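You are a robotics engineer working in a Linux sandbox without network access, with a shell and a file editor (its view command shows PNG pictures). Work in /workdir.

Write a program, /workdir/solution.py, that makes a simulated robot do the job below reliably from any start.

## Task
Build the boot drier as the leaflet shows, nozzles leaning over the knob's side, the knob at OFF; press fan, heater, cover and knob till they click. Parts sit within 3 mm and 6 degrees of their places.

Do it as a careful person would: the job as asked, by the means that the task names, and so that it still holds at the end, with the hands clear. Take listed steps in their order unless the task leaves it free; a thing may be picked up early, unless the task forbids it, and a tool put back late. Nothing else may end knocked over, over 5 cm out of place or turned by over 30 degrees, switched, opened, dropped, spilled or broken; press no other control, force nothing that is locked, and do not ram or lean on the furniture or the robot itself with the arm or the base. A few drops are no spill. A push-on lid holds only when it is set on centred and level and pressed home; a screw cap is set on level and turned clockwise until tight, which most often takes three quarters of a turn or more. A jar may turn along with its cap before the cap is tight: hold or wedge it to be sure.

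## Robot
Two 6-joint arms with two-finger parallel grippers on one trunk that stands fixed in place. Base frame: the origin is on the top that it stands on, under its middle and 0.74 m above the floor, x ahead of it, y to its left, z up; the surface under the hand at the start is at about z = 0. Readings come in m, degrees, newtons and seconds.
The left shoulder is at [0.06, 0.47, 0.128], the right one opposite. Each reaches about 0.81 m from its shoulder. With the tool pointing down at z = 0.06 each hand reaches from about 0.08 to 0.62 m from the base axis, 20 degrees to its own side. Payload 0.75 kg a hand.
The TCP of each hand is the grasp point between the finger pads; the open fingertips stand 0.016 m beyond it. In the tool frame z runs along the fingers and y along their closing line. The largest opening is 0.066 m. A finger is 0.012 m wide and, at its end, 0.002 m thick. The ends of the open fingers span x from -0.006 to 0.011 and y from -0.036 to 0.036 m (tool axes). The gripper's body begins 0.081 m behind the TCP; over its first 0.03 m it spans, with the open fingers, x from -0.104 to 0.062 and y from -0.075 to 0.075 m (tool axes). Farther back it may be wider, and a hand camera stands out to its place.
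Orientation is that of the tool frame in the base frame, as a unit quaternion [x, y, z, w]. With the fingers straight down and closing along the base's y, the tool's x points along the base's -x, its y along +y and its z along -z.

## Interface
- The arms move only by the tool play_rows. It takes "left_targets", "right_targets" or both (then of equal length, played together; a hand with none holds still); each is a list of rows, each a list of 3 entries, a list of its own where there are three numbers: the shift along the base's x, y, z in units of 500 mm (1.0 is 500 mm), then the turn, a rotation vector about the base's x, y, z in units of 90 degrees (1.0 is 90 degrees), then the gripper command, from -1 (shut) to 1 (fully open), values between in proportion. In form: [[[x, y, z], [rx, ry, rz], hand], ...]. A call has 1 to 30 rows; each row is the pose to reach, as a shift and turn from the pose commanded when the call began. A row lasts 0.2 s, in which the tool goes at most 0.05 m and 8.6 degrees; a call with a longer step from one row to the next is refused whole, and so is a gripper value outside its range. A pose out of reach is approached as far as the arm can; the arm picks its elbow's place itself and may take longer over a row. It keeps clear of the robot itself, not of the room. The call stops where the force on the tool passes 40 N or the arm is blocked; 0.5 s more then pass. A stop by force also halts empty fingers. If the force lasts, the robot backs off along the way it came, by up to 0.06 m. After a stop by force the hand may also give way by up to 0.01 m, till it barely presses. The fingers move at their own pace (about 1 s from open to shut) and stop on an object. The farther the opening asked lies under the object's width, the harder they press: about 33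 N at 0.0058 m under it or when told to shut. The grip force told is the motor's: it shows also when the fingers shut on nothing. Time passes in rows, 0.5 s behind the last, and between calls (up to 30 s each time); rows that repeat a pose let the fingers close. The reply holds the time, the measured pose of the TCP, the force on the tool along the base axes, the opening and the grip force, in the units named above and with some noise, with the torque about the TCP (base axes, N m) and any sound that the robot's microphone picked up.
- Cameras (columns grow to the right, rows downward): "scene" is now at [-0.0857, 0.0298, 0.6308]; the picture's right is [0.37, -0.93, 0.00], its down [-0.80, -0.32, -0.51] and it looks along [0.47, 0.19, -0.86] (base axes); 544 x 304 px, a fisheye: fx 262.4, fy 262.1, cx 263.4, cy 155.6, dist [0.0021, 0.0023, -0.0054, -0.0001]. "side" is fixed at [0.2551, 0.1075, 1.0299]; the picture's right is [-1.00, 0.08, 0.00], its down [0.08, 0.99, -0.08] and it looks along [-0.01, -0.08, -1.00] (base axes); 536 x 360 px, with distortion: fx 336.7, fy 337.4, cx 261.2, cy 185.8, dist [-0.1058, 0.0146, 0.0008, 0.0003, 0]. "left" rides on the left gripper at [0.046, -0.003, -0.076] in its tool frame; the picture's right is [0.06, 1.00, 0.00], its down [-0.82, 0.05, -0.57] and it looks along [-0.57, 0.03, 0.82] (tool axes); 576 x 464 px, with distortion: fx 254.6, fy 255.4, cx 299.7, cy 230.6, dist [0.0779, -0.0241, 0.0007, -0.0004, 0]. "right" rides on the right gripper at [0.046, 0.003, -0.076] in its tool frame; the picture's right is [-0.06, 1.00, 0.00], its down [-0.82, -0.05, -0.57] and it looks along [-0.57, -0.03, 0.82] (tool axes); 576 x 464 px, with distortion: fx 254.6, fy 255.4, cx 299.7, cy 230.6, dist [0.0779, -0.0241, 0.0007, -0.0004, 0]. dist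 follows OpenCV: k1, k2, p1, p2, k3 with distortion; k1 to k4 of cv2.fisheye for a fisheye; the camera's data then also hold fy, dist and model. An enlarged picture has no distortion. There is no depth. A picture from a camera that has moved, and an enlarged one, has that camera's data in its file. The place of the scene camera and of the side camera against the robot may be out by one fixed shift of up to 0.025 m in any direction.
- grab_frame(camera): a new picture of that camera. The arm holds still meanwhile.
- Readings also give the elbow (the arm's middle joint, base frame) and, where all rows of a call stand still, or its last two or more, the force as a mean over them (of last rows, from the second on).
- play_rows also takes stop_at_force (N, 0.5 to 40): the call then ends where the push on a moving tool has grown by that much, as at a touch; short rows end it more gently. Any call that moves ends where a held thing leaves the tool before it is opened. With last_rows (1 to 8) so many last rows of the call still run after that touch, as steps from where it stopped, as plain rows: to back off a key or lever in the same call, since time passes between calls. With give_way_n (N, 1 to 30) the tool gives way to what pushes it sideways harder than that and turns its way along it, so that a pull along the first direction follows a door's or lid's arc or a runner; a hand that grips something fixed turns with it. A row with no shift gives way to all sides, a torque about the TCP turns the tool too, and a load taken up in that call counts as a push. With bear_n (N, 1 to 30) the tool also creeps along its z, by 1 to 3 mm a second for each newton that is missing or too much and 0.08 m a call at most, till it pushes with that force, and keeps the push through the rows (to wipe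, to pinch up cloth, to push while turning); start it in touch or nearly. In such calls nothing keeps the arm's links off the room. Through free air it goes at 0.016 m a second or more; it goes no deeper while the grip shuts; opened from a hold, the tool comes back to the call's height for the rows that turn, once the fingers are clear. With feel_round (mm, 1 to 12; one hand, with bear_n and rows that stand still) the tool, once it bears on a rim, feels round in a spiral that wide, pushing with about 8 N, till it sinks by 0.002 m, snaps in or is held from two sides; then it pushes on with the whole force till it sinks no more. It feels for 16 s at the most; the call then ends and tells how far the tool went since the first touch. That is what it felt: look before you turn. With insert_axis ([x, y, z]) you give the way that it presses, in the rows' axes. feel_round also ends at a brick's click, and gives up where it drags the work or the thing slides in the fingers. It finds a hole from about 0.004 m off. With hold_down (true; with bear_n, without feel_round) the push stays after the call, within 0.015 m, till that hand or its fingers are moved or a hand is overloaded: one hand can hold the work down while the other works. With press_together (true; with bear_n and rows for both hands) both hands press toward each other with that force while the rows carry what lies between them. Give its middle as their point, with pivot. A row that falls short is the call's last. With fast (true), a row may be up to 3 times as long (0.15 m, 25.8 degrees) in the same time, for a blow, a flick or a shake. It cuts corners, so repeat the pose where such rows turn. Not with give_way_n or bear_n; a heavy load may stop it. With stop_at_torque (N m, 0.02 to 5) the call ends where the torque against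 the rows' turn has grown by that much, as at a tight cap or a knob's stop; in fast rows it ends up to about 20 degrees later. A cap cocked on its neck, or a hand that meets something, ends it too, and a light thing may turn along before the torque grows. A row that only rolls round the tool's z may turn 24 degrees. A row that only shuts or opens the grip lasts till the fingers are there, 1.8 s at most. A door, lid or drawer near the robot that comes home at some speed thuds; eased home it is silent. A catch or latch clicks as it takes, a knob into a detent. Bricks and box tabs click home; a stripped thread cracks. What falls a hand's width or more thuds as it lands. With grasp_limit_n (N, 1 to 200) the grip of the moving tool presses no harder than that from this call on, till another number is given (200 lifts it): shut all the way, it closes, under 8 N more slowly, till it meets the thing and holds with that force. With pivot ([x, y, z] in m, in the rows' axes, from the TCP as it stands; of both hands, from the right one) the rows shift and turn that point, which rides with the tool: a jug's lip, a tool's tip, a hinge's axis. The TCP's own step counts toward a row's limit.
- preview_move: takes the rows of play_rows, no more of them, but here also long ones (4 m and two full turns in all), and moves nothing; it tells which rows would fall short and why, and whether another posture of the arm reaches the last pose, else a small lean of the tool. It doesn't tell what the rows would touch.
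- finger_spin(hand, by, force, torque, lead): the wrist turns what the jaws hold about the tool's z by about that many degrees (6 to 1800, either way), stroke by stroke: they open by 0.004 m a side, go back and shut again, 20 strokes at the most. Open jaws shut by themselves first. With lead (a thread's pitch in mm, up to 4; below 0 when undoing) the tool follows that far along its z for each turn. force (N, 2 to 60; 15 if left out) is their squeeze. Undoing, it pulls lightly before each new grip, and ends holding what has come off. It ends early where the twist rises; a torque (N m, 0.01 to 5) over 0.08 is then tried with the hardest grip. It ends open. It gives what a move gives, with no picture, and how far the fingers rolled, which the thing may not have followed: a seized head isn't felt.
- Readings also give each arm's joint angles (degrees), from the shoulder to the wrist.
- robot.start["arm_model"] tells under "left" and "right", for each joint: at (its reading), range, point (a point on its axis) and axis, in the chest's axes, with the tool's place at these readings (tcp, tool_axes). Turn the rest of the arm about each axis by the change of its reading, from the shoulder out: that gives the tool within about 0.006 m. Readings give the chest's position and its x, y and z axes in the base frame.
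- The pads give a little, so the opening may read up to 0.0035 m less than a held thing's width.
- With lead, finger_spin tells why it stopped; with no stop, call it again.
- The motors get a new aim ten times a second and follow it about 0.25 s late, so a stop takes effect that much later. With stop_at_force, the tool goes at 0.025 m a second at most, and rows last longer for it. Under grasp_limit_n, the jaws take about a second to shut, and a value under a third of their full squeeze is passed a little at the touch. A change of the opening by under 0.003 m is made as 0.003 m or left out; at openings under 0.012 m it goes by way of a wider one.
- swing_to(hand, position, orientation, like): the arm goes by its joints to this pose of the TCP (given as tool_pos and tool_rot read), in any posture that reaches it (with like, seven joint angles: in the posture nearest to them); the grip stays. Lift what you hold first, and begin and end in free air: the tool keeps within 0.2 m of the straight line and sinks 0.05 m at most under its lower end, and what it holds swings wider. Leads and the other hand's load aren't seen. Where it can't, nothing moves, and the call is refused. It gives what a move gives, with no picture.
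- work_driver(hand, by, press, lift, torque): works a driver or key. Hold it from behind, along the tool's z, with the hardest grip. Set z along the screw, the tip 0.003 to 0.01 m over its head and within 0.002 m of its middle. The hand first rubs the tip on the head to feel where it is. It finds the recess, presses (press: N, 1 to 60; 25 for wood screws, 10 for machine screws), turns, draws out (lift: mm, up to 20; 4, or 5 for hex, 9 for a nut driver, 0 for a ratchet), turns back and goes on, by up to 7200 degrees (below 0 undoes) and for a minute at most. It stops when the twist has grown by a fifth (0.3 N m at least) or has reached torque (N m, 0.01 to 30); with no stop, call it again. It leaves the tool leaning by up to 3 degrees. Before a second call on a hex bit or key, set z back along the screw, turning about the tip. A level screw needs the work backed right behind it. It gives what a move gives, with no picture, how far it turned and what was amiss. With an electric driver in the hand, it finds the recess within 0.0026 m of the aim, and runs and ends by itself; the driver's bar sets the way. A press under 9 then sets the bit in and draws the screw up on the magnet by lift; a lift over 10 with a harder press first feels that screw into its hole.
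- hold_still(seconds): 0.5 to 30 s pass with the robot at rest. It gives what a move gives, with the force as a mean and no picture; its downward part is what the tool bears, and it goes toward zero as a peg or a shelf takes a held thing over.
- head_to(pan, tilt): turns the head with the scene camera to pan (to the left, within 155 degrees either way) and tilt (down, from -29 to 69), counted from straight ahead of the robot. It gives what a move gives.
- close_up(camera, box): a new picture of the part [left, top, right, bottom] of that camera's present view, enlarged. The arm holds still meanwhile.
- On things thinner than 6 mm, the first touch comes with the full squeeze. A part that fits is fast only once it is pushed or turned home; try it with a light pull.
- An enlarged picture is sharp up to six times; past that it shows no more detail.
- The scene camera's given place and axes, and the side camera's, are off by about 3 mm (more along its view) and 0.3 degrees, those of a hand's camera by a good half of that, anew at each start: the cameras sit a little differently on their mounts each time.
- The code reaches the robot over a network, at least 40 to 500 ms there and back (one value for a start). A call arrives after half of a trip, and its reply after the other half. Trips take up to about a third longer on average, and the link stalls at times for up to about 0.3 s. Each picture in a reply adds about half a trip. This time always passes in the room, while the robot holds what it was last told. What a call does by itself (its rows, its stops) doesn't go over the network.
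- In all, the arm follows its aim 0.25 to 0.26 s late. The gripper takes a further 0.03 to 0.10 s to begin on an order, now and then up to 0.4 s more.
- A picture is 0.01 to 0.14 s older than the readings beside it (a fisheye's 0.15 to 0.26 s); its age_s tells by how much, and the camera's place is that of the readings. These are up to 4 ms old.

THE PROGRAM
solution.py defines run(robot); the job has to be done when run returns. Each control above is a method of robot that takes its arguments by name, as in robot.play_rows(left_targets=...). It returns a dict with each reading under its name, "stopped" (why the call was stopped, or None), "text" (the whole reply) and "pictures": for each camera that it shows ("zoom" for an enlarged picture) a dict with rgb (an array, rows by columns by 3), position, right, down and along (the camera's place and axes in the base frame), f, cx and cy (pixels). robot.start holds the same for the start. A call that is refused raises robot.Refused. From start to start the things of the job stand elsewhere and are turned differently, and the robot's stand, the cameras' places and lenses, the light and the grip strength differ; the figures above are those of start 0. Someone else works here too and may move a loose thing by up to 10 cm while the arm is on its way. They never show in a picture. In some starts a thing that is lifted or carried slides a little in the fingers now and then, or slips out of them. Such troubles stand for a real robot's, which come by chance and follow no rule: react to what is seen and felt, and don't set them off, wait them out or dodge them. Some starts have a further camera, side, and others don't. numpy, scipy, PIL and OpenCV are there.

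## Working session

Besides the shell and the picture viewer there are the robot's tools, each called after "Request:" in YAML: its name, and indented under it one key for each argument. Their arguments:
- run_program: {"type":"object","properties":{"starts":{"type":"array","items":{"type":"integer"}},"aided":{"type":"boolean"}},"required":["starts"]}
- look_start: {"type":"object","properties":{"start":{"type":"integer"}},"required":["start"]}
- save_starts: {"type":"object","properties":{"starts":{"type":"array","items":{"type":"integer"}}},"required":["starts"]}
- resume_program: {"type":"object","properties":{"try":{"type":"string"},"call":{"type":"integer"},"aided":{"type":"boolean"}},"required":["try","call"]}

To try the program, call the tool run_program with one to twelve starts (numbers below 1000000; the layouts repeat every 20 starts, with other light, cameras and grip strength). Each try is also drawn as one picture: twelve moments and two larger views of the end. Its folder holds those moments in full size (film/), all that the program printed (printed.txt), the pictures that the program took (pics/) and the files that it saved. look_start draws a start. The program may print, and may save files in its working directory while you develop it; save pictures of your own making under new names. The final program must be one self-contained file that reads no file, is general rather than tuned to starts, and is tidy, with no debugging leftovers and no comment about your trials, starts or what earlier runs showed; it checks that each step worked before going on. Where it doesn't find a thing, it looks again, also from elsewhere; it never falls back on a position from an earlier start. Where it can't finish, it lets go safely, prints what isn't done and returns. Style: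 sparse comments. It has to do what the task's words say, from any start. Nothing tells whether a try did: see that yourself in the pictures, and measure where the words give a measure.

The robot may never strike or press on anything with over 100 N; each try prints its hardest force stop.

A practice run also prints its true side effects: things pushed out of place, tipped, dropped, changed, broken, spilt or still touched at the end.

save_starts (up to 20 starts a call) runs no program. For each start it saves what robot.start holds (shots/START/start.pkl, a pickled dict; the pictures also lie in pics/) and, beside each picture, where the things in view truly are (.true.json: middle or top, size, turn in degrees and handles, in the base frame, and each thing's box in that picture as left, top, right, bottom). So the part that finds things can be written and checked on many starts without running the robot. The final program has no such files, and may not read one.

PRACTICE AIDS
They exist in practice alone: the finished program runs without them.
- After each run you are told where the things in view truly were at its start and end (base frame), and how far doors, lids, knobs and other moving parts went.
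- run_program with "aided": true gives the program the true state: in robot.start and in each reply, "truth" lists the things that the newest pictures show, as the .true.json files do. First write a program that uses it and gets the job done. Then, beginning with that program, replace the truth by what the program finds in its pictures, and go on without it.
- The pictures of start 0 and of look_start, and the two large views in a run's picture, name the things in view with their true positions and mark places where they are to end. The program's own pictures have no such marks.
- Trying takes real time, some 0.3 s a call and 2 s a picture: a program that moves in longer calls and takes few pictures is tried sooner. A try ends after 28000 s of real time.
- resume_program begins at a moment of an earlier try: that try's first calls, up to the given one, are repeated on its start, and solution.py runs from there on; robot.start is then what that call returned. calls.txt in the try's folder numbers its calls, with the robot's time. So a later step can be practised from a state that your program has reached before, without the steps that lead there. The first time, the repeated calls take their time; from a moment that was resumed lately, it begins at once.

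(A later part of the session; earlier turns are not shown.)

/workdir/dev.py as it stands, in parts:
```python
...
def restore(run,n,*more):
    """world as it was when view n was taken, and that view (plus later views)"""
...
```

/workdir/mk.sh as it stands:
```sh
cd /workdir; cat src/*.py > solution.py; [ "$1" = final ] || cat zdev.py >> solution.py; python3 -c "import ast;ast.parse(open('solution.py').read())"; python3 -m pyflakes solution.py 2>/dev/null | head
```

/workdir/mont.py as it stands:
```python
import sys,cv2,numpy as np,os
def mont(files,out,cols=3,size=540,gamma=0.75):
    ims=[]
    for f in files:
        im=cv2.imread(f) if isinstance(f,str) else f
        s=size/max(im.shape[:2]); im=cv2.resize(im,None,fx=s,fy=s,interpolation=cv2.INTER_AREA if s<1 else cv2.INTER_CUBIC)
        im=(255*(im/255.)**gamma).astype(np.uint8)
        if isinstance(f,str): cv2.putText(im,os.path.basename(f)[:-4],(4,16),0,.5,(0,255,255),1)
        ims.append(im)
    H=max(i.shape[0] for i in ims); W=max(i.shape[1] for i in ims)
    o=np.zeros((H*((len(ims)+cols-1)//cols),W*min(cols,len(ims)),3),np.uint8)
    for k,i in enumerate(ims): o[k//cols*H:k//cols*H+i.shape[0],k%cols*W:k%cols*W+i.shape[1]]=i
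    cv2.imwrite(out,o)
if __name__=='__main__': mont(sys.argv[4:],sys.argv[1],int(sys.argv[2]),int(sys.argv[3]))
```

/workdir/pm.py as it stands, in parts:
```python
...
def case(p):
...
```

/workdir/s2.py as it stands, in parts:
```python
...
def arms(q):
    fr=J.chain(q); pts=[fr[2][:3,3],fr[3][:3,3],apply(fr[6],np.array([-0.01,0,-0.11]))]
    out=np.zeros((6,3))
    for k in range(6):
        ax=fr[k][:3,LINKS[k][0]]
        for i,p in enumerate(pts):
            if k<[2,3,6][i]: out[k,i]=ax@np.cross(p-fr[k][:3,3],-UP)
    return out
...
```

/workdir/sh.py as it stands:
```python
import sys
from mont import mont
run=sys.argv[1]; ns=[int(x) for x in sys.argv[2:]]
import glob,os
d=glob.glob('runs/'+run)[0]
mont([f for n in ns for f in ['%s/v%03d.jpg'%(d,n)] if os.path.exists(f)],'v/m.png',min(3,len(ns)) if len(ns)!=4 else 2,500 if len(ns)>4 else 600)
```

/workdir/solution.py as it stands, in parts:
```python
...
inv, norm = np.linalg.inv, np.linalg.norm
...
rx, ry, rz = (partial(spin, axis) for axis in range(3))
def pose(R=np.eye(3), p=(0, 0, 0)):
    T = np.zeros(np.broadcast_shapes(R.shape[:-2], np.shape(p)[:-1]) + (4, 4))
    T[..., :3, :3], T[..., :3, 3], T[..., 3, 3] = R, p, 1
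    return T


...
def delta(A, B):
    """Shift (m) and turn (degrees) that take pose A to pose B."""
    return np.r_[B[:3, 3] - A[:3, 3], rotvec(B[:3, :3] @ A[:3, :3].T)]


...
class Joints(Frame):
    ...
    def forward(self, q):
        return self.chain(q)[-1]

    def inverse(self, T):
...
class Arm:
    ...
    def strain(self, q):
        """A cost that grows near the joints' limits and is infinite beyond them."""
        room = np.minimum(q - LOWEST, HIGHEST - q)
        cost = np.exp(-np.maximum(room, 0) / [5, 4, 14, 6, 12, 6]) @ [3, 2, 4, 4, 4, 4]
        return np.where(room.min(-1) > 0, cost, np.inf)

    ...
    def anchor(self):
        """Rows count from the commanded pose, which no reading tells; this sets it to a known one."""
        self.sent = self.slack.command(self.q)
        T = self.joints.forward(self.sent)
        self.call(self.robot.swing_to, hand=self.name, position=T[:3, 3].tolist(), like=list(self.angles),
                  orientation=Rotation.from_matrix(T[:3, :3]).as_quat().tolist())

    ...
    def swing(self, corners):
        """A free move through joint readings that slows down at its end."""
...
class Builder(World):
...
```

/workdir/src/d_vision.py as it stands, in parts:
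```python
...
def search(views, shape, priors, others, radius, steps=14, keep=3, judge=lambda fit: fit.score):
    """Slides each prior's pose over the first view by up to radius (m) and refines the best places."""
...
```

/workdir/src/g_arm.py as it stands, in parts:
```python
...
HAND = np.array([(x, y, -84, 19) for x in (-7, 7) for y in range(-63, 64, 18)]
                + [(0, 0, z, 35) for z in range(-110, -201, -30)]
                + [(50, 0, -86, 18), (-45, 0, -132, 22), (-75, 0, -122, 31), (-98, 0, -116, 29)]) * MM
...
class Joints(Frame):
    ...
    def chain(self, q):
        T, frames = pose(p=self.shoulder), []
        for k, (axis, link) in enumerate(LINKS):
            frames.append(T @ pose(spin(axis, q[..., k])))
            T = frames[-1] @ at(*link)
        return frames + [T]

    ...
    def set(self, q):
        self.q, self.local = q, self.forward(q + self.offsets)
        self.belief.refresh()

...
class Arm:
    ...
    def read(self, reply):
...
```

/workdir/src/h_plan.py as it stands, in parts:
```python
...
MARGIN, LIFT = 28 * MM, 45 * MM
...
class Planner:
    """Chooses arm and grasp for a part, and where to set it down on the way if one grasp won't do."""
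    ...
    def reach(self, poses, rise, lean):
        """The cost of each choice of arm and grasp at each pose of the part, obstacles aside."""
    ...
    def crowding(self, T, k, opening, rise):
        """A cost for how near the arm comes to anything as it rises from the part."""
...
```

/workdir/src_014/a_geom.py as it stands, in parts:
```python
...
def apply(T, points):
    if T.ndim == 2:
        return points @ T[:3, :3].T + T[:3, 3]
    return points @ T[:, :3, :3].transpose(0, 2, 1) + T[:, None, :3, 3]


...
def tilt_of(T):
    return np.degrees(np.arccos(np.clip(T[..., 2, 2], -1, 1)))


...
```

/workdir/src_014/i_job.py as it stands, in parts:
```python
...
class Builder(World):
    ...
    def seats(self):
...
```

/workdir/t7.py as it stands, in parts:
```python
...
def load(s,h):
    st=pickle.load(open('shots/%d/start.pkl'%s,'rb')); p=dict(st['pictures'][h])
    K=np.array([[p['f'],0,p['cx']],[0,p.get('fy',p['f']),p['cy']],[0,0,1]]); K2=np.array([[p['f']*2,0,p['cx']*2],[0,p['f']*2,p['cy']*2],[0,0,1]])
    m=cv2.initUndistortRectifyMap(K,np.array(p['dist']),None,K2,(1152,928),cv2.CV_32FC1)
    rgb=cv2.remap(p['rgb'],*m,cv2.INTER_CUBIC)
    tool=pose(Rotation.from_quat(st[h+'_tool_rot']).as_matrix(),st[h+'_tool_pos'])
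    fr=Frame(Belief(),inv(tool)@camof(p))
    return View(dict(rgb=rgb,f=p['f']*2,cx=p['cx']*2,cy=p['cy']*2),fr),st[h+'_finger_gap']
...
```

View /workdir/runs/016_start10/film.png

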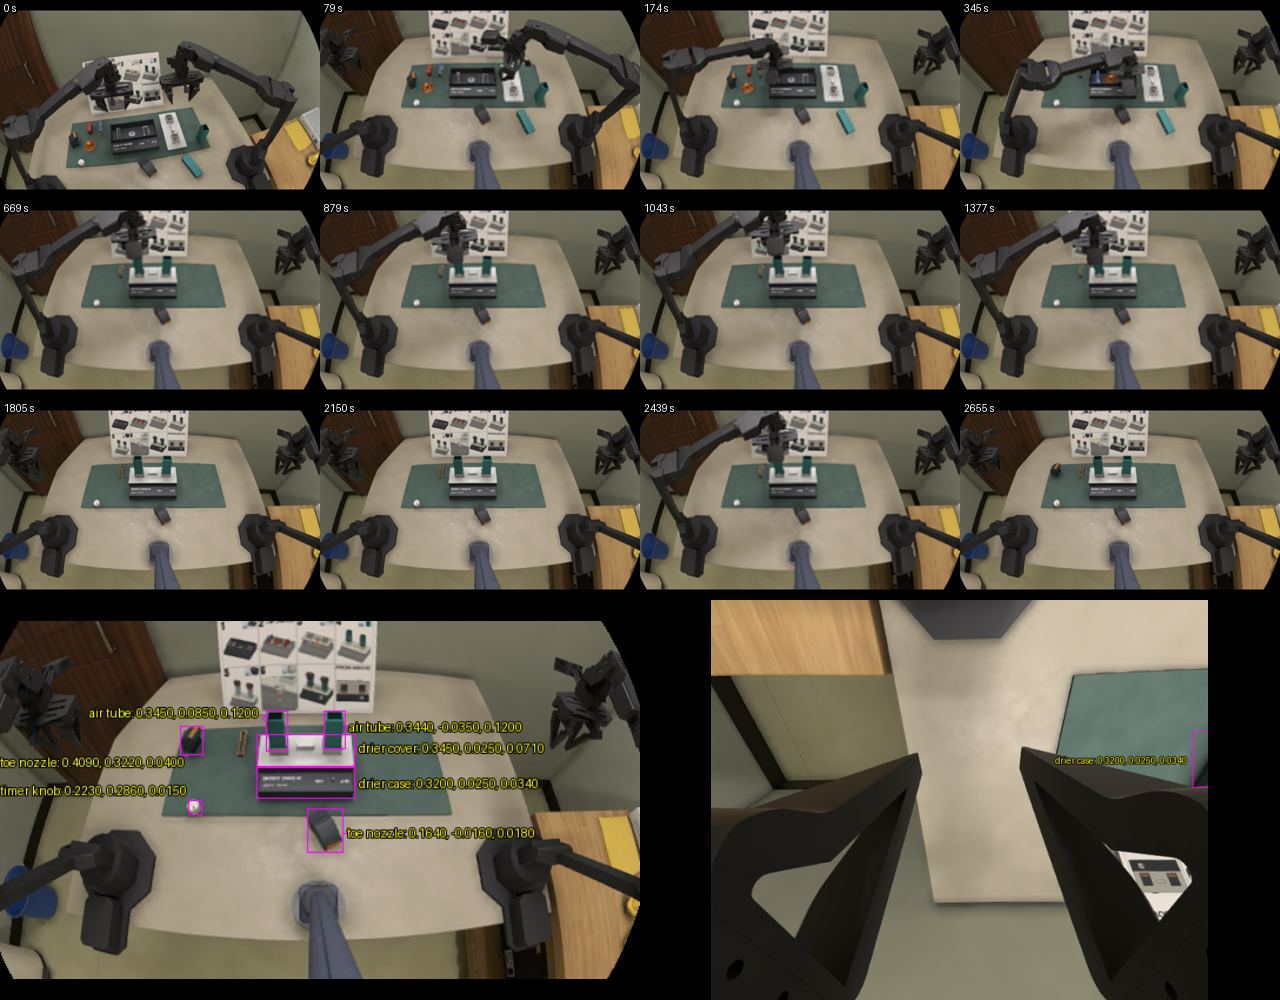

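```bash
cd /workdir && sed -n '590,640p' runs/016_start10/log.txt | cut -c1-150; python3 sh.py 016_start10 132 134 135 185
```

```text
367 654    obs v130 case+ True 0.59 274 [-0.2 -0.2 -0.   0.  -0.  -0.1] 
367 654    obs v131 board+ True 0.62 188 [-0.1  0.   0.1 -0.2 -0.3 -0.1] 
367 654    obs v131 nozzle True 0.61 428 [ 0.1 -0.1  0.2 -0.  -0.  -0.1] 
367 654    obs v130 nozzle True 0.34 64 [0.1 0.  0.1 0.  0.  0.1] 
367 654    obs v130 case True 0.55 285 [-0.2 -0.1  0.2  0.  -0.   0. ] 
367 654    obs v130 cover True 0.54 713 [ 0.2 -0.1 -0.3  0.   0.  -0.1] 
367 654    obs v130 tube True 0.52 153 [-0.2 -0.   0.1  0.  -0.  -0. ] 
367 654    obs v131 cover True 0.71 250 [-0.   0.5 -0.3  0.2  0.1  0.1] 
367 654  sight [ 0.3 -1.1 43.8 -0.6 -0.1 -0.1]
368 660   glide l [  0.5   0.2 -13.8   0.1  -0.6   0.1] err [ 0.6  0.1 -1.  -0.1 -0.   0.1] F [ 2.9 -2.5  1.6] 
370 660    obs v133 nozzle True 0.61 426 [-0.1 -0.   0.1 -0.   0.1 -0.1] 
370 660    obs v132 nozzle True 0.34 63 [-0.7 -0.2 -0.6  0.1 -0.1  0.1] 
370 660    obs v132 case True 0.54 284 [-0.2 -0.   0.2  0.   0.   0. ] 
370 660    obs v132 cover True 0.54 699 [ 0.2 -0.  -0.3  0.   0.  -0. ] 
370 660    obs v132 tube True 0.42 107 [-0.2 -0.   0.3  0.   0.  -0. ] 
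370 660    obs v133 cover True 0.70 227 [-0.5  0.2 -0.4  0.1  0.2  0.1] 
370 660  sight [-0.4 -0.3 28.5  0.2 -0.3 -0. ]
371 663   glide l [ 0.4 -0.7 -4.5  0.3  0.2  0. ] err [-0.7 -0.2  1.  -0.2 -0.  -0.1] F [-1.6  1.9 -2. ] 
373 663    obs v135 nozzle True 0.61 426 [ 0.  -0.   0.1 -0.   0.1 -0.1] 
373 663    obs v134 nozzle True 0.33 60 [ 0.8  0.4 -0.2  0.  -0.1  0.1] 
373 663    obs v134 case True 0.49 280 [-0.   0.1  0.2  0.   0.  -0.1] 
373 663    obs v134 cover True 0.50 698 [ 0.1  0.1  0.   0.  -0.  -0.1] 
373 663    obs v134 tube True 0.69 95 [ 1.3  2.  -1.  -0.1  2.2  6.7] JUMP from 0.39
373 663    obs v135 cover True 0.69 236 [-0.2  0.1 -0.   0.   0.   0. ] 
373 663    obs v135 tube False 0.00 0 [-1.8 -2.   0.7  0.   0.   0. ] 
373 663  sight [ 1.4 -5.4 25.3  2.2 -0.2 -6.8]
374 669   glide l [ 7.1  1.  -2.3  0.2  2.3  6.8] err [-0.2  0.4  0.7 -0.1  0.1  0.1] F [-1.6  1.6 -2.1] 
376 669    obs v137 nozzle True 0.61 426 [-0.1 -0.   0.  -0.   0.1 -0.1] 
376 669    obs v136 case True 0.54 284 [-0.2 -0.1  0.2  0.  -0.   0. ] 
376 669    obs v136 cover True 0.55 716 [ 0.2 -0.  -0.3  0.   0.  -0. ] 
376 669    obs v136 tube True 0.68 58 [ 0.4 -0.  -0.3  0.1  0.2 -0. ] 
376 669    obs v137 cover True 0.70 216 [ 0.  -0.1  0.1  0.  -0.   0. ] 
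376 669  sight [-0.8 -1.2 23.7 -0.1 -0.4 -0.1]
377 672   glide l [ 1.2 -1.  -0.8  0.4 -0.   0.1] err [-0.4  0.6  1.4  0.2 -0.1  0.1] F [ 0.8 -1.7  0.2] 
379 672    obs v139 nozzle True 0.61 426 [-0.  -0.1 -0.  -0.   0.  -0.1] 
379 672    obs v138 case True 0.51 262 [-0.   0.1  0.2  0.   0.  -0. ] 
379 672    obs v138 cover True 0.52 718 [ 0.1  0.1 -0.   0.  -0.  -0. ] 
379 672    obs v138 tube True 0.67 60 [ 0.5  0.2 -0.4  0.   0.1 -0. ] 
379 672    obs v139 cover True 0.73 204 [-0.1  0.1 -0.1  0.   0.  -0. ] 
379 672  sight [-0.4 -0.4 24.4  0.1 -0.2 -0.1]
379 672  bear 11
380 676   glide l [ 0.5 -0.5 -2.5  0.2  0.2  0.1] err [-0.2 -1.3  2.7 -0.5 -0.3 -0.1] F [-0.6 -0.2  0.1] push 0
381 677   glide l [-0.  -0.  -1.   0.5  0.3  0.1] err [-1.2  0.9 -2.3  0.2  0.4 -0. ] F [-1.9  3.7 -1.7] push 4
382 678   glide l [ 1.3  0.4 -2.6 -0.2 -0.4  0. ] err [-0.2  0.5  1.8 -0.4 -0.2 -0.2] F [ 2.9 -5.   2.2] push 0
383 680   glide l [-0.  -0.  -1.   0.4  0.2  0.2] err [-1.2 -0.3  1.1 -0.1  0.1 -0.2] F [-2.7  4.   1.4] push 4
384 681   glide l [-0.  -0.  -1.   0.1 -0.1  0.2] err [-0.4 -0.   0.9 -0.2 -0.  -0. ] F [ 4.8 -4.5 13.9] push 8
387 682    obs v140 case+ True 0.58 259 [ 0.2  0.1 -0.  -0.  -0.  -0.1] 
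387 682    obs v141 board+ True 0.64 136 [ 0.4 -0.1 -0.1 -0.1 -0.4 -0. ] 
387 682    obs v141 nozzle True 0.61 427 [ 0.  -0.   0.  -0.   0.  -0.1] 
387 682    obs v140 case True 0.50 266 [-0.   0.1  0.2  0.   0.  -0. ] 
387 682    obs v140 cover True 0.52 723 [ 0.2  0.1 -0.1  0.  -0.  -0. ] 
```

View /workdir/v/m.png

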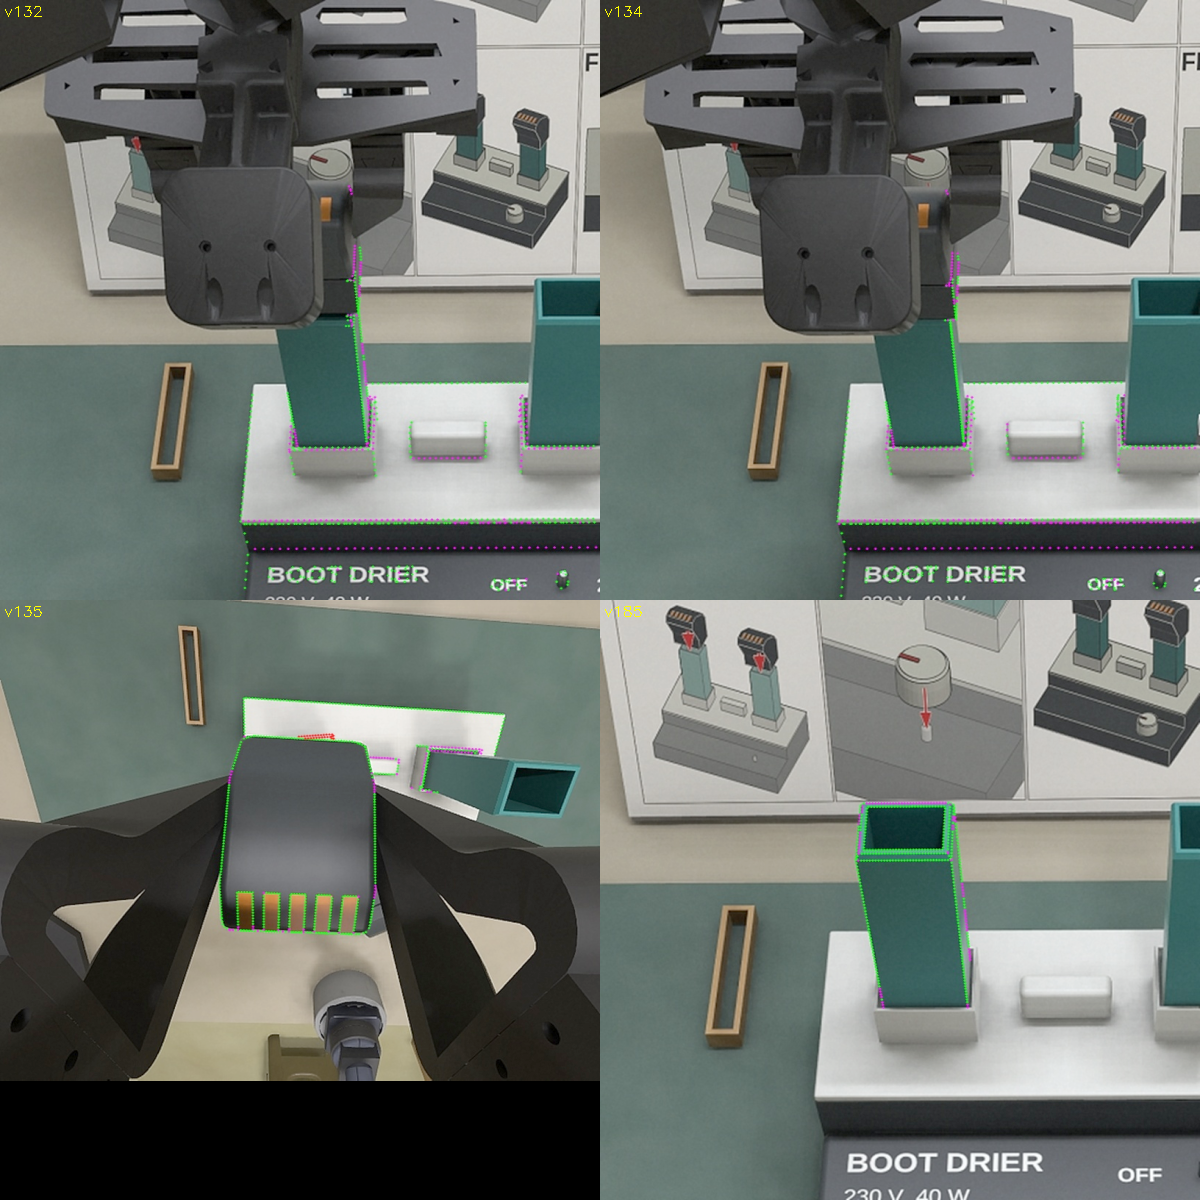

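```bash
cd /workdir && grep -n -E "PICK|SET |INSERT|TROUBLE|SEATED|END|PRESS|SURVEY|JUMP|TEXT" runs/016_start11/log.txt | cut -c1-150 | sed -n '1,14p'; sed -n '225,262p' runs/016_start11/log.txt | cut -c1-140; cat k2.py | head -40
```

```text
14:21 16 SURVEY []
74:39 91 PICK left filter 8 lean 1 [412.8 191.4  23.8] tilt 1
92:52 114 INSERT filter lean 2
144:89 163    obs v36 case True 0.57 484 [ 0.   0.2 -0.4  0.2  1.4 -0. ] JUMP from 0.42
159:93 171 SEATED filter snap False done True [-0.6 -0.1 -0.4 -0.  -0.4 -0. ]
160:93 171 PICK left fan 16 lean 7 [206.  245.4  20.2] tilt 12
176:106 197 INSERT fan lean 8
218:135 235    obs v53 case+ True 0.44 714 [ 2.2  1.  -1.1  0.8  1.2  0.1] JUMP from 0.38
220:135 235    obs v54 fan True 0.42 426 [-0.8 -0.3  0.1 -1.   2.4 -0.2] JUMP from 0.32
232:142 246 TEXT play_rows [] None snap
243:149 255    obs v57 case+ True 0.41 781 [-0.7 -0.3  1.  -0.2 -2.3 -0. ] JUMP from 0.31
250:149 255 SEATED fan snap True done True [-0.   0.1  0.5  0.4 -0.3 -0.2]
251:149 255 TROUBLE ('no way to hold the heater',)
264:167 298 SURVEY []
135 235  bear 21.846000000000004
136 238   glide l [ 0.4 -0.  -2.5  1.4  0.8  0. ] err [ 0.5 -0.5  2.2 -0.2  0.1  0.2] F [-3.6  7.   3.2] push 0
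137 240   glide l [ 0.   0.  -1.   0.2 -0.1 -0.2] err [ 0.1 -0.   1.  -0.1 -0.   0. ] F [-1.7  4.4  5.9] push 4
138 241   glide l [ 0.   0.  -1.   0.1  0.  -0. ] err [-0.   0.   0.8 -0.1 -0.2  0. ] F [-1.2  1.5 11.8] push 8
139 242   glide l [ 0.   0.  -1.   0.1  0.2 -0. ] err [-0.  -0.   1.1 -0.1 -0.2  0. ] F [-2.2  1.5  9.2] push 11
140 243   glide l [ 0.   0.  -1.   0.1  0.2 -0. ] err [ 0.1  0.1  1.  -0.1 -0.2  0. ] F [-1.  -1.4 14. ] push 15
141 245   glide l [ 0.   0.  -1.   0.1  0.2 -0. ] err [ 0.2  0.1  0.9  0.  -0.2  0. ] F [-1.4  0.  15.6] push 18
142 246 TEXT play_rows [] None snap
142 246   glide l [ 0.   0.  -1.  -0.   0.2 -0. ] err [-0.3  0.4  0.1 -0.  -0.2 -0.3] F [-0.9 -2.9 17.1] push 22
145 247    obs v55 case+ True 0.48 697 [ 0.1 -0.3 -0.9 -0.   0.2 -0. ] 
145 247    obs v56 board+ True 0.60 445 [ 0.5 -0.2  0.2  0.2 -0.1 -0.1] 
145 247    obs v56 fan True 0.42 431 [-0.  -0.   0.2 -0.1  0.3  0. ] 
145 247    obs v55 fan True 0.39 338 [-0.2 -0.3 -0.1 -0.  -0.1 -0.1] 
145 247    obs v55 case True 0.53 711 [ 0.1 -0.2 -0.6  0.   0.1  0. ] 
145 247    obs v56 case True 0.76 315 [-0.2 -0.2 -0.2 -0.2  0.2  0.1] 
145 247  sight [ 0.  -0.1  0.   0.1 -0.2 -0.3]
146 251   grip 25 -> 25.0 [-0.3 -0.4  0.7]
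147 255   glide l [ 0.  0. 52.  0.  0.  0.] err [ 0.5  0.3 -1.2 -0.1 -0.1 -0.1] F [-0.4  0.7 -0.5] 
149 255    obs v57 case+ True 0.41 781 [-0.7 -0.3  1.  -0.2 -2.3 -0. ] JUMP from 0.31
149 255    obs v58 board+ True 0.53 469 [ 0.6  0.6  2.5 -0.3 -0.8  0.2] 
149 255    obs v57 case True 0.48 799 [-0.2 -0.1  0.7 -0.1 -0.6 -0. ] 
149 255    obs v58 case True 0.67 576 [-0.   0.3  0.4  0.2 -0.5 -0. ] 
149 255  sight 
149 255    obs v58 fan True 0.44 403 [-0.   0.1  0.4  0.1 -0.2 -0.2] 
149 255    obs v57 fan True 0.41 686 [-0.3 -0.1  1.2 -0.1 -0.4  0.1] 
149 255 SEATED fan snap True done True [-0.   0.1  0.5  0.4 -0.3 -0.2]
149 255 TROUBLE ('no way to hold the heater',)
150 289   glide l [ 0.  0. 45.  0.  0.  0.] err [ 0.2  0.3  1.2 -0.1 -0.1  0.1] F [ 0.5 -0.5  0.1] 
152 296   swing l 1 [ -0.  -36.4 111.9   0.  104.7   0.1] err [-0.   0.1 -0.1  0.   0.2  0.1]
158 298    obs v61 case+ True 0.35 650 [-0.3 -0.1  0.8  0.  -0.2  0.1] 
159 298    obs v62 cover True 0.67 656 [ 0.4 -0.  -1.   0.1  0.1 -0. ] 
160 298    obs v63 tube True 0.67 268 [-0.2 -0.   0.2 -0.   0.   0. ] 
161 298    obs v64 tube True 0.55 401 [-0.3  0.1  0.6 -0.   0.  -0.1] 
162 298    obs v65 heater True 0.60 503 [ 1.4  0.9 -1.7  0.1 -0.  -0. ] 
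163 298    obs v66 nozzle True 0.63 274 [-0.  -0.1 -0.2  0.  -0.   0. ] 
164 298    obs v67 nozzle True 0.70 346 [-0.  -0.   0.1 -0.  -0.  -0. ] 
165 298    obs v68 knob True 0.72 160 [ 3.   2.4 -5.  -0.1  0.2  0.2] 
166 298    obs v69 filter True 0.37 208 [ 0.2  0.1  0.3 -0.  -0.2 -0.1] 
exec(open('lib0.py').read())
L=pickle.load(open('runs/006_start6/log.pkl','rb'))
def jac(h,q):
    T=fk(h,q); J=np.zeros((6,6))
    for i in range(6):
        d=np.zeros(6); d[i]=1e-3; U=fk(h,q+d); J[:3,i]=(U-T)[:3,3]/np.radians(1e-3); J[3:,i]=rv(U[:3,:3]@T[:3,:3].T)/1e-3
    return J
np.set_printoptions(precision=2,suppress=True,linewidth=200)
for i,r in enumerate(L):
    if r['stopped']: print(i+1,r['stopped'])
for i in list(range(8,28))+list(range(55,58))+[34,35,36,37,38]:
    r=L[i];h=r['hand']
    P=TT(Rot.from_quat(r[h+'_tool_rot']).as_matrix(),r[h+'_tool_pos']); q=ik(h,P); qc=ik(h,r['cmd'])
    tau=jac(h,q).T@np.r_[r[h+'_mean force'] if h+'_mean force' in r else r[h+'_ft_force'],r[h+'_ft_torque']]
    print(i+1,qc-q,-tau)
q=ik('left',down([.17,.03,.014],-70)); J=jac('left',q)
K=np.array([43,265,227,10.4,37.1,10.4]); C=J@np.diag(1/K)@J.T
print(np.linalg.inv(C[:3,:3])/1000)
print([k for k in L[37] if k not in L[0]], [l for l in L[37]['text'].split('\n')][-4:])
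```

View /workdir/runs/016_start11/film.png

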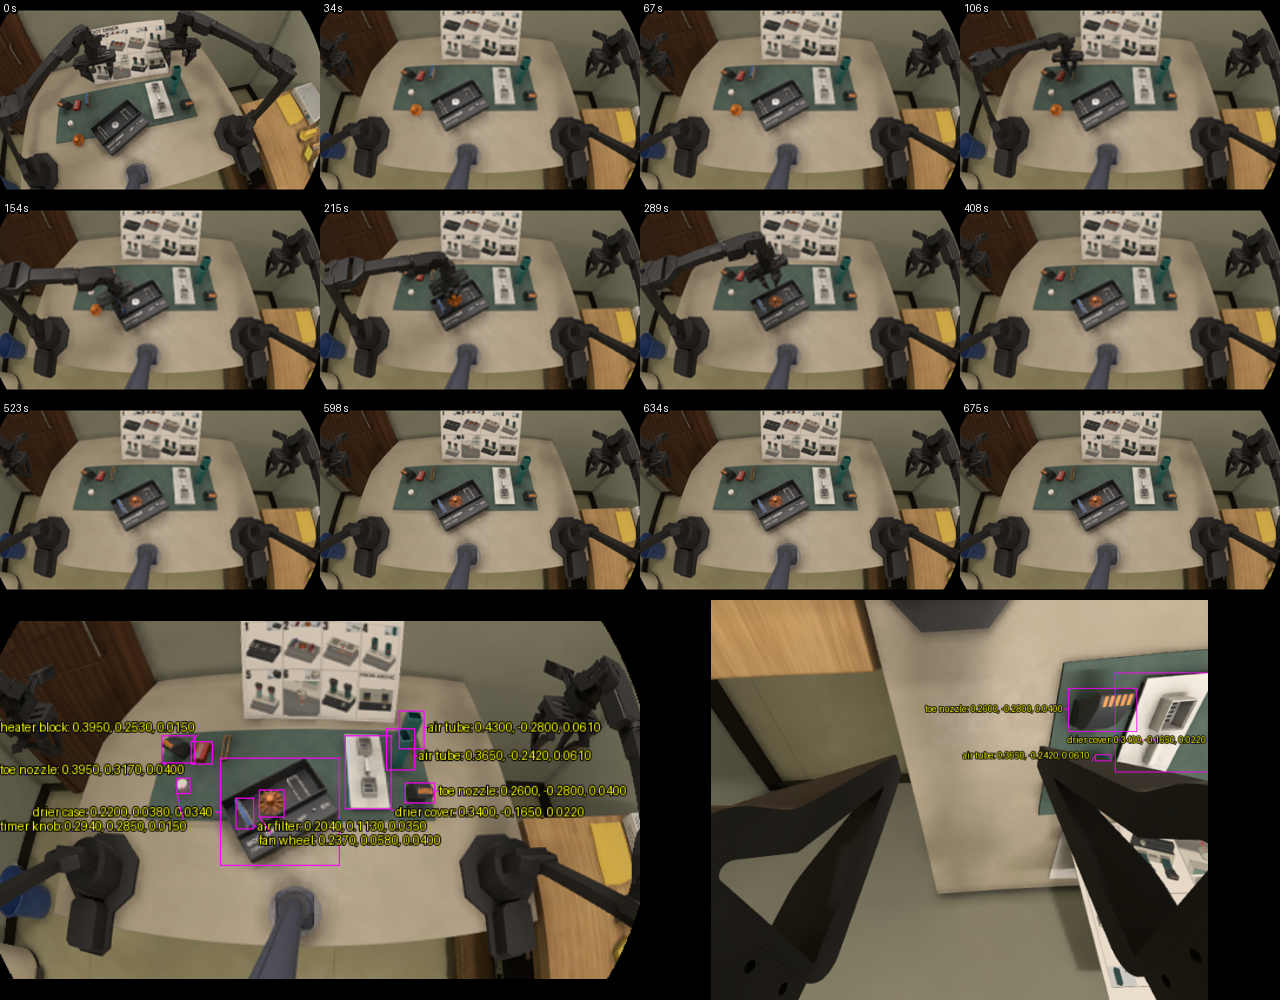

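```bash
cd /workdir && cat > p1.py <<'E'
exec(open('dev.py').read())
w,v=restore('016_start11',62)
part=w.heater; seat=w.seats[2]
print(part.T, w.case.T, tilt_of(w.case.T))
P=Planner(w,part,seat)
c=P.reach(part.T[None],LIFT,40)[0]
ks=np.flatnonzero(np.isfinite(c)); print(len(ks),'reach')
ok=[(k,P.choices[k][0].name,P.choices[k][2],round(c[k],1),round(P.crowding(part.T,k,approach_opening,LIFT),1)) for k in ks]
ok=[o for o in ok if np.isfinite(o[-1])]; print(len(ok),ok[:30])
for tw in part.kind.twins:
    T=seat.T@tw; c=P.reach(T[None],seat.rise,22)[0]; ks=np.flatnonzero(np.isfinite(c))
    ok=[(k,P.choices[k][0].name,P.choices[k][2],round(c[k],1),round(P.crowding(T,k,release_opening,seat.rise),1)) for k in ks]
    ok=[o for o in ok if np.isfinite(o[-1])]; print(len(ks),len(ok),ok[:30])
for r in ([],part.kind.rests[:1],part.kind.rests):
    t=time.time(); print(P.search(r,[]),time.time()-t)
E
python3 p1.py 2>&1 | sed 's/np\.[a-z]*64//g' | cut -c1-1500
```

```text
[[ 0.   -0.99  0.15  0.4 ]
 [ 0.    0.15  0.99  0.24]
 [-1.   -0.    0.01  0.01]
 [ 0.    0.    0.    1.  ]] [[ 0.51  0.86 -0.05  0.25]
 [-0.86  0.51 -0.    0.05]
 [ 0.02  0.04  1.    0.01]
 [ 0.    0.    0.    1.  ]] 2.8352761750059257
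91 reach
28 [((73), 'left', 0.056, (2.7), (2.8)), ((74), 'left', 0.056, (2.1), (2.9)), ((75), 'left', 0.056, (1.7), (3.0)), ((76), 'left', 0.056, (1.3), (3.1)), ((77), 'left', 0.056, (1.0), (3.1)), ((78), 'left', 0.056, (0.7), (3.0)), ((79), 'left', 0.056, (0.5), (3.0)), ((80), 'left', 0.056, (0.4), (2.8)), ((81), 'left', 0.056, (0.2), (2.7)), ((82), 'left', 0.056, (0.1), (2.5)), ((83), 'left', 0.056, (0.1), (2.3)), ((84), 'left', 0.056, (0.1), (2.1)), ((85), 'left', 0.056, (0.1), (2.3)), ((86), 'left', 0.056, (0.2), (2.5)), ((87), 'left', 0.056, (0.3), (2.7)), ((88), 'left', 0.056, (0.4), (3.1)), ((189), 'left', 0.056, (0.3), (2.7)), ((190), 'left', 0.056, (0.2), (2.5)), ((191), 'left', 0.056, (0.1), (2.3)), ((192), 'left', 0.056, (0.1), (2.1)), ((193), 'left', 0.056, (0.1), (2.3)), ((194), 'left', 0.056, (0.1), (2.5)), ((195), 'left', 0.056, (0.2), (2.7)), ((196), 'left', 0.056, (0.4), (2.8)), ((197), 'left', 0.056, (0.5), (3.0)), ((198), 'left', 0.056, (0.7), (3.0)), ((199), 'left', 0.056, (1.0), (3.1)), ((200), 'left', 0.056, (1.3), (3.1))]
196 29 [((1), 'left', 0.018000000000000002, (1.8), (2.4)), ((2), 'left', 0.018000000000000002, (0.9), (2.2)), ((3), 'left', 0.018000000000000002, (0.4), (2.0)), ((4), 'left', 0.018000000000000002, (0.3), (1.6)), ((5), 'left', 0.018000000000000002, (0.7), (2.0)), ((6), 'left', 0.018000000000000002, (1.5), (2.2)), ((7), 'left', 0.018000000000000002, (2.7), (2.4)), ((10), 'left', 0.018000000000000002, (2.7), (2.4)), ((11), 'left', 0.018000000000000002, (1.5), (2.2)), ((12), 'left', 0.018000000000000002, (0.7), (2.0)), ((13), 'left', 0.018000000000000002, (0.3), (1.6)), ((14), 'left', 0.018000000000000002, (0.4), (2.0)), ((15), 'left', 0.018000000000000002, (0.9), (2.2)), ((16), 'left', 0.018000000000000002, (1.8), (2.4)), ((55), 'left',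 0.018000000000000002, (0.5), (4.1)), ((368), 'right', 0.018000000000000002, (2.9), (2.2)), ((369), 'right', 0.018000000000000002, (0.8), (2.0)), ((370), 'right', 0.018000000000000002, (0.3), (1.6)), ((371), 'right', 0.018000000000000002, (0.5), (2.0)), ((372), 'right', 0.018000000000000002, (1.2), (2.2)), ((373), 'right', 0.018000000000000002, (2.5), (2.4)), ((376), 'right', 0.018000000000000002, (2.5), (2.4)), ((377), 'right', 0.018000000000000002, (1.2), (2.2)), ((378), 'right', 0.018000000000000002, (0.4), (2.0)), ((379), 'right', 0.018000000000000002, (0.3), (1.6)), ((380), 'right', 0.018000000000000002, (0.8), (2.0)), ((381), 'right', 0.018000000000000002, (3.3), (2.2)), ((418), 'right', 0.018000000000000002, (2.5), (4.1)), ((420), 'right', 
196 28 [((1), 'left', 0.018000000000000002, (2.7), (2.4)), ((2), 'left', 0.018000000000000002, (1.5), (2.2)), ((3), 'left', 0.018000000000000002, (0.7), (2.0)), ((4), 'left', 0.018000000000000002, (0.3), (1.6)), ((5), 'left', 0.018000000000000002, (0.4), (2.0)), ((6), 'left', 0.018000000000000002, (0.9), (2.2)), ((7), 'left', 0.018000000000000002, (1.8), (2.4)), ((10), 'left', 0.018000000000000002, (1.8), (2.4)), ((11), 'left', 0.018000000000000002, (0.9), (2.2)), ((12), 'left', 0.018000000000000002, (0.4), (2.0)), ((13), 'left', 0.018000000000000002, (0.3), (1.6)), ((14), 'left', 0.018000000000000002, (0.7), (2.0)), ((15), 'left', 0.018000000000000002, (1.5), (2.2)), ((16), 'left', 0.018000000000000002, (2.7), (2.4)), ((31), 'left', 0.018000000000000002, (0.5), (4.1)), ((367), 'right', 0.018000000000000002, (2.5), (2.4)), ((368), 'right', 0.018000000000000002, (1.2), (2.2)), ((369), 'right', 0.018000000000000002, (0.4), (2.0)), ((370), 'right', 0.018000000000000002, (0.3), (1.6)), ((371), 'right', 0.018000000000000002, (0.8),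 (2.0)), ((372), 'right', 0.018000000000000002, (3.3), (2.2)), ((377), 'right', 0.018000000000000002, (2.9), (2.2)), ((378), 'right', 0.018000000000000002, (0.8), (2.0)), ((379), 'right', 0.018000000000000002, (0.3), (1.6)), ((380), 'right', 0.018000000000000002, (0.5), (2.0)), ((381), 'right', 0.018000000000000002, (1.2), (2.2)), ((382), 'right', 0.018000000000000002, (2.5), (2.4)), ((394), 'right', 0.018000000000000002, (2.5), (4.1))]
(inf, None) 0.01762104034423828
(inf, None) 0.8170509338378906
(inf, None) 59.38646173477173
```

```bash
cd /workdir && cat > exp2.py <<'E'

import pickle
def run(robot):
    b = Builder(robot); arm = b.arms[0]
    for a in b.arms:
        a.anchor(); a.swing([a.home])
    rng = np.random.default_rng(1); out = []
    while len(out) < 500:
        r, a = rng.uniform(0.12, 0.33), rng.uniform(-100, 0)
        if len(out) % 5 == 0: r = rng.uniform(0.3, 0.6)
        p = np.array([0.06 + r * np.cos(np.radians(a)), 0.47 + r * np.sin(np.radians(a)), rng.uniform(0.015, 0.2) if rng.random() < .4 else 0.02])
        R = rz(rng.uniform(-180, 180)) @ ry(180 - rng.uniform(0, 70)) @ rz(rng.uniform(-180, 180))
        q = arm.joints.inverse(pose(R, p))
        if not np.isfinite(arm.strain(q)) or norm(arm.joints.forward(q)[:3, 3] - p) > 1e-3: continue
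        path = np.linspace(arm.sent, q, 21)[1:]; T0 = arm.joints.forward(arm.sent)
        rows = [[(d[:3] / .5).tolist(), (d[3:] / 90).tolist(), 0.4] for T in arm.joints.forward(path) for d in [delta(T0, T)]]
        try: rep = robot.preview_move(left_targets=rows)
        except robot.Refused as e: rep = dict(text='REFUSED ' + str(e))
        out.append((path, {k: v for k, v in rep.items() if k != 'pictures'}))
    pickle.dump(out, open('prev.pkl', 'wb'))
    print(out[0][1]); print(out[1][1]['text'])
E
cat src/*.py exp2.py > solution.py
```

```text
(no output)
```

Request:
run_program:
  starts: [1]

```text
start 1: the program ran to its end; ended at 47 s after 504 calls; force stops 0; side effects: none; picture: runs/017_start1/film.png
truly, at the start (base frame, m): drier case middle [0.32, 0.025, 0.034], turned -90.0 degrees; air filter middle [0.41, 0.19, 0.024], turned -90.0 degrees; air tube middle [0.447, -0.257, 0.061], turned 94.0 degrees; toe nozzle middle [0.371, 0.307, 0.04], turned 78.0 degrees; air tube middle [0.208, -0.04, 0.061], turned -78.0 degrees; toe nozzle middle [0.296, -0.273, 0.04], turned 74.0 degrees; fan wheel middle [0.318, 0.195, 0.021], turned 149.0 degrees; heater block middle [0.269, 0.298, 0.015], turned -180.0 degrees; drier cover middle [0.34, -0.165, 0.022], turned 0.0 degrees; timer knob middle [0.195, 0.311, 0.013], turned -142.0 degrees; drier kit board middle [0.34, 0.025, 0.008], turned -90.0 degrees; drier leaflet middle [0.603, 0.022, 0.133], turned -92.0 degrees
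truly, at the end (base frame, m): drier case middle [0.32, 0.025, 0.034], turned -90.0 degrees; air filter middle [0.41, 0.19, 0.024], turned -90.0 degrees; air tube middle [0.447, -0.257, 0.061], turned 94.0 degrees; toe nozzle middle [0.371, 0.307, 0.04], turned 78.0 degrees; air tube middle [0.208, -0.04, 0.061], turned -78.0 degrees; toe nozzle middle [0.296, -0.273, 0.04], turned 74.0 degrees; fan wheel middle [0.318, 0.195, 0.021], turned 149.0 degrees; heater block middle [0.269, 0.298, 0.015], turned -180.0 degrees; drier cover middle [0.34, -0.165, 0.022], turned 0.0 degrees; timer knob middle [0.195, 0.311, 0.013], turned -142.0 degrees
{'stopped': None, 'text': 'every row is in reach', 'every row is in reach': ''}
every row is in reach
```

```bash
cd /workdir && bash mk.sh && cat > p2.py <<'E'
exec(open('dev.py').read())
import collections,re
D=pickle.load(open('runs/017_start1/prev.pkl','rb'))
c=collections.Counter(re.sub(r'[-\d.]+','#',r['text'])[:260] for p,r in D)
for k,n in c.most_common(8): print(n,repr(k))
print([r['text'] for p,r in D if 'every' not in r['text']][:3])
E
python3 p2.py | cut -c1-1500; grep -n "" runs/016_start1/calls.txt | sed -n '517,524p' | cut -c1-300
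```

```text
365 'every row is in reach'
16 'left hand would fall short: row # (row #: joint # at its end (# is at the shoulder); short by # m and # degrees; another posture of the arm reaches the last pose)'
15 "left hand would fall short: row # (row #: the arm would meet the robot's body; short by # m and # degrees; no clear posture reaches the last pose from here; it does with the tool turned by [#, #, #] degrees about the base axes)"
13 'left hand would fall short: row #, #, # (row #: joint # at its end (# is at the shoulder); short by # m and # degrees; another posture of the arm reaches the last pose)'
13 "left hand would fall short: row #, # (row #: the arm would meet the robot's body; short by # m and # degrees; no clear posture reaches the last pose from here; it does with the tool turned by [#, #, #] degrees about the base axes)"
11 "left hand would fall short: row #, #, #, # (row #: the arm would meet the robot's body; short by # m and # degrees; no clear posture reaches the last pose from here)"
10 'left hand would fall short: row #, #, #, #, # (row #: joint # at its end (# is at the shoulder); short by # m and # degrees; another posture of the arm reaches the last pose)'
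8 "left hand would fall short: row #, #, # (row #: the arm would meet the robot's body; short by # m and # degrees; no clear posture reaches the last pose from here)"
['left hand would fall short: row 19, 20 (row 19: joint 6 at its end (1 is at the shoulder); short by 0.002 m and 21.0 degrees; another posture of the arm reaches the last pose)', 'left hand would fall short: row 20 (row 20: joint 6 at its end (1 is at the shoulder); short by 0.003 m and 71.0 degrees; another posture of the arm reaches the last pose)', 'left hand would fall short: row 18, 19, 20 (row 18: joint 6 at its end (1 is at the shoulder); short by 0.008 m and 115.0 degrees; another posture of the arm reaches the last pose)']
517:517 902.3 s play_rows
518:518 904.9 s play_rows
519:519 905.0 s close_up
520:520 906.3 s play_rows
521:521 908.3 s play_rows
522:522 911.3 s play_rows
523:523 911.4 s close_up
524:524 913.7 s play_rows
```

```bash
cd /workdir && cat > p2.py <<'E'
exec(open('dev.py').read())
import collections,re
D=pickle.load(open('runs/017_start1/prev.pkl','rb'))
w=Builder(_R); arm=w.arms[0]
rows=[]
for p,r in D:
    m=re.search(r'\(row (\d+): ([^;]*);',r['text'])
    if m: rows.append((m.group(2)[:22],p[int(m.group(1))-2],p[int(m.group(1))-1]))
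print(collections.Counter(r[0] for r in rows))
for kind in sorted(set(r[0] for r in rows)):
    print(kind)
    for k,a,b in [r for r in rows if r[0]==kind][:7 if 'body' not in kind else 0]: print('  ',a.round(0),b.round(0))
good=np.array([q for p,r in D for m in [re.search(r'\(row (\d+)',r['text'])] for q in (p if not m else p[:int(m.group(1))-1])])
bad=np.array([b for k,a,b in rows if 'body' in k]); 
print('good range',good.min(0).round(),good.max(0).round())
pickle.dump((good,bad),open('gb.pkl','wb'))
def feats(q):
    fr=arm.joints.chain(q); pts=apply(fr[-1],HAND[:,:3]); 
    rel=pts-np.array([.06,.47,0]); h=norm(rel[:,:2],axis=1)-HAND[:,3]
    k=h.argmin(); sh=fr[1][:3,3]; el=fr[2][:3,3]
    t=np.clip((pts-sh)@(el-sh)/((el-sh)@(el-sh)),0,1); du=norm(pts-sh-t[:,None]*(el-sh),axis=1)-HAND[:,3]
    return h[k]*1e3,k,pts[k,2]*1e3,du.min()*1e3,du.argmin(),norm(fr[3][:3,3]-sh)*1e3
for q in bad[np.argsort(bad[:,2])]: print(q.round(0),np.round(feats(q)))
G=np.array([feats(q) for q in good]); print(np.sort(G[:,0])[:20].round(),np.sort(G[:,3])[:20].round(),np.sort(G[:,5])[:20].round())
E
python3 p2.py | cut -c1-200
```

```text
Counter({'the arm would meet the': 72, 'joint 6 at its end (1 ': 60, 'joint 4 at its end (1 ': 3})
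joint 4 at its end (1 
   [-71.   0. 153. 117.  57.  -6.] [-75.   2. 156. 124.  54.  -6.]
   [-54.   7. 156. 101.  84.  33.] [-57.  10. 159. 107.  82.  35.]
   [-72. -18. 153. 117.  31.  -3.] [-76. -17. 156. 124.  26.  -3.]
joint 6 at its end (1 
   [-32. -34. 146. -18.  64. 154.] [-34. -34. 148. -19.  62. 162.]
   [-57.  -8. 127.  40.  98. 108.] [-60.  -7. 127.  42.  97. 114.]
   [-85.  16. 120.   1.  94.  87.] [-90.  19. 120.   1.  93.  92.]
   [-61.  -9. 116.   4.  81. 115.] [-65.  -7. 116.   4.  79. 123.]
   [-64.   8. 106.  33.  71. 100.] [-69.  11. 105.  35.  68. 108.]
   [-65.  -7. 129.  22.  62.  97.] [-70.  -5. 130.  23.  59. 104.]
   [-95. -14. 118.  18.  72.  72.] [-101.  -13.  119.   19.   70.   76.]
the arm would meet the
   [-30. -14. 147.  -4.  56. 150.] [-32. -13. 149.  -4.  54. 158.]
   [ -9. -15. 150. -28.  74.  86.] [-10. -14. 152. -29.  71.  92.]
   [ 44. -16. 155. -44.  66.  86.] [ 47. -15. 158. -47.  63.  92.]
   [-29. -42. 149. -15.  77. 124.] [-31. -42. 151. -16.  76. 130.]
   [-110.    4.  145.   37.   79.   -9.] [-117.    7.  147.   39.   78.   -9.]
   [-83. -27. 156.   4.  34. -78.] [-88. -26. 159.   4.  30. -82.]
   [-23. -29. 150.   2.  58. -76.] [-25. -29. 152.   3.  55. -81.]
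good range [-129.  -77.   30. -171.   18. -171.] [ 44.  61. 168. 124. 123. 164.]Traceback (most recent call last):
  File "/workdir/p2.py", line 23, in <module>
    for q in bad[np.argsort(bad[:,2])]: print(q.round(0),np.round(feats(q)))
                            ~~~^^^^^
IndexError: too many indices for array: array is 1-dimensional, but 2 were indexed
```

```bash
cd /workdir && sed -i "s/if 'body' in k\]/if 'would meet' in k]/; s/^for kind in sorted.*/for kind in []:/" p2.py && python3 p2.py | cut -c1-200 | awk 'NR<=2 || NR%2==0 || NR>72'
```

```text
Counter({'the arm would meet the': 72, 'joint 6 at its end (1 ': 60, 'joint 4 at its end (1 ': 3})
good range [-129.  -77.   30. -171.   18. -171.] [ 44.  61. 168. 124. 123. 164.]
[-97.  31.  87.  51.  78.  35.] [390.   8. 120. 265.  19. 479.]
[-71.  36.  95. -62.  78.  69.] [382.  20.  64. 265.  19. 450.]
[ -95.   14.   99.   -2.   60. -143.] [313.  23. 194. 254.  23. 436.]
[-94.  27. 100.  -2.  86. -55.] [300.  15. 120. 237.  15. 433.]
[-57.  17. 131.   8.  89.  27.] [167.   8. 104. 156.  20. 305.]
[-20.   6. 134.   3.  81.  54.] [145.   8. 138. 135.   8. 288.]
[-80.   2. 143.  32.  82.  40.] [106.   8. 132. 102.   8. 247.]
[-26.  -3. 144. -15.  69.  85.] [110.   8. 133. 108.   8. 244.]
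[-30.   5. 147. -34.  74. -95.] [102.  23.  87. 108.  23. 230.]
[-117.    7.  147.   39.   78.   -9.] [107.   8.  69. 120.   8. 227.]
[-35. -25. 148.  14.  74. -61.] [ 89.  15. 175.  97.  15. 221.]
[-19. -19. 149.   6.  58.  40.] [108.   8. 127. 108.   8. 218.]
[-51. -13. 149.  22.  55. -94.] [105.  15. 121. 105.  15. 218.]
[  4. -19. 149. -17.  66. -22.] [103.  15. 126. 103.  15. 217.]
[  0. -24. 150.  -6.  59. 111.] [ 84.   0. 141.  85.   0. 214.]
[-18. -25. 150.  -1.  59.  72.] [ 85.   8. 142.  85.   8. 213.]
[ 28.   1. 151. -35.  69.  26.] [102.  20. 111. 103.  20. 210.]
[-34. -19. 151.   1.  49. 116.] [102.   0. 115. 103.   0. 207.]
[-17. -28. 152.  -0.  54. -95.] [ 83.   7. 136.  84.   7. 205.]
[-10. -14. 152. -29.  71.  92.] [ 81.   8. 148.  81.   8. 202.]
[-25. -29. 152.   3.  55. -81.] [ 78.  15. 137.  78.  15. 201.]
[-41. -20. 153.  -6.  58.  -4.] [ 88.  20. 124.  88.  20. 200.]
[ 37.  11. 153. -62.  74.  14.] [105.  15.  56. 125.  15. 197.]
[-59. -49. 154.  15.  69.  75.] [ 38.   0. 170.  52.   0. 195.]
[ -8. -19. 154.   1.  57. 171.] [ 30.  23. 156.  34.  23. 193.]
[  22.  -43.  155.  -37.   83. -130.] [ -3.  23. 188.  24.  23. 190.]
[-62.   2. 155.  69.  68.  68.] [ 86.  23.  46. 112.  23. 188.]
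[-75.  -5. 155.  38.  61. -47.] [ 87.  20.  94.  92.  20. 187.]
[-109.  -64.  156.   36.   75.   68.] [ 21.  19. 301.  59.   0. 182.]
[ -71.  -19.  157.  -14.   26. -145.] [ 74.  23.  99.  78.  23. 179.]
[ -5. -24. 158.  -2.  42. -30.] [101.  20. 103. 104.  20. 176.]
[-130.  -12.  159.   52.   47.  -60.] [105.  20.  81. 114.  20. 169.]
[-48. -61. 159. -22.  69. -13.] [ 28.  19. 283.  52.  15. 167.]
[-24. -30. 161. -45.  54. -70.] [ 79.   7. 121.  79.   7. 156.]
[-69. -29. 163.  -1.  22.  77.] [ 87.  19. 211. 104.   8. 147.]
[ 27. -36. 163. -70.  64. -84.] [ 55.  23. 105.  58.  23. 146.]
[-107.    7.  167.  102.   64. -117.] [ 94.  19. 120.  90.  19. 130.]
[-17. -13.  -8.  -3.   2.   8.  14.  18.  20.  24.  25.  26.  26.  28.  28.  30.  31.  32.  32.  33.] [43. 46. 49. 49. 53. 57. 61. 61. 61. 62. 63. 63. 65. 65. 66. 66. 67. 67. 69. 69.] [123. 135. 137. 
```

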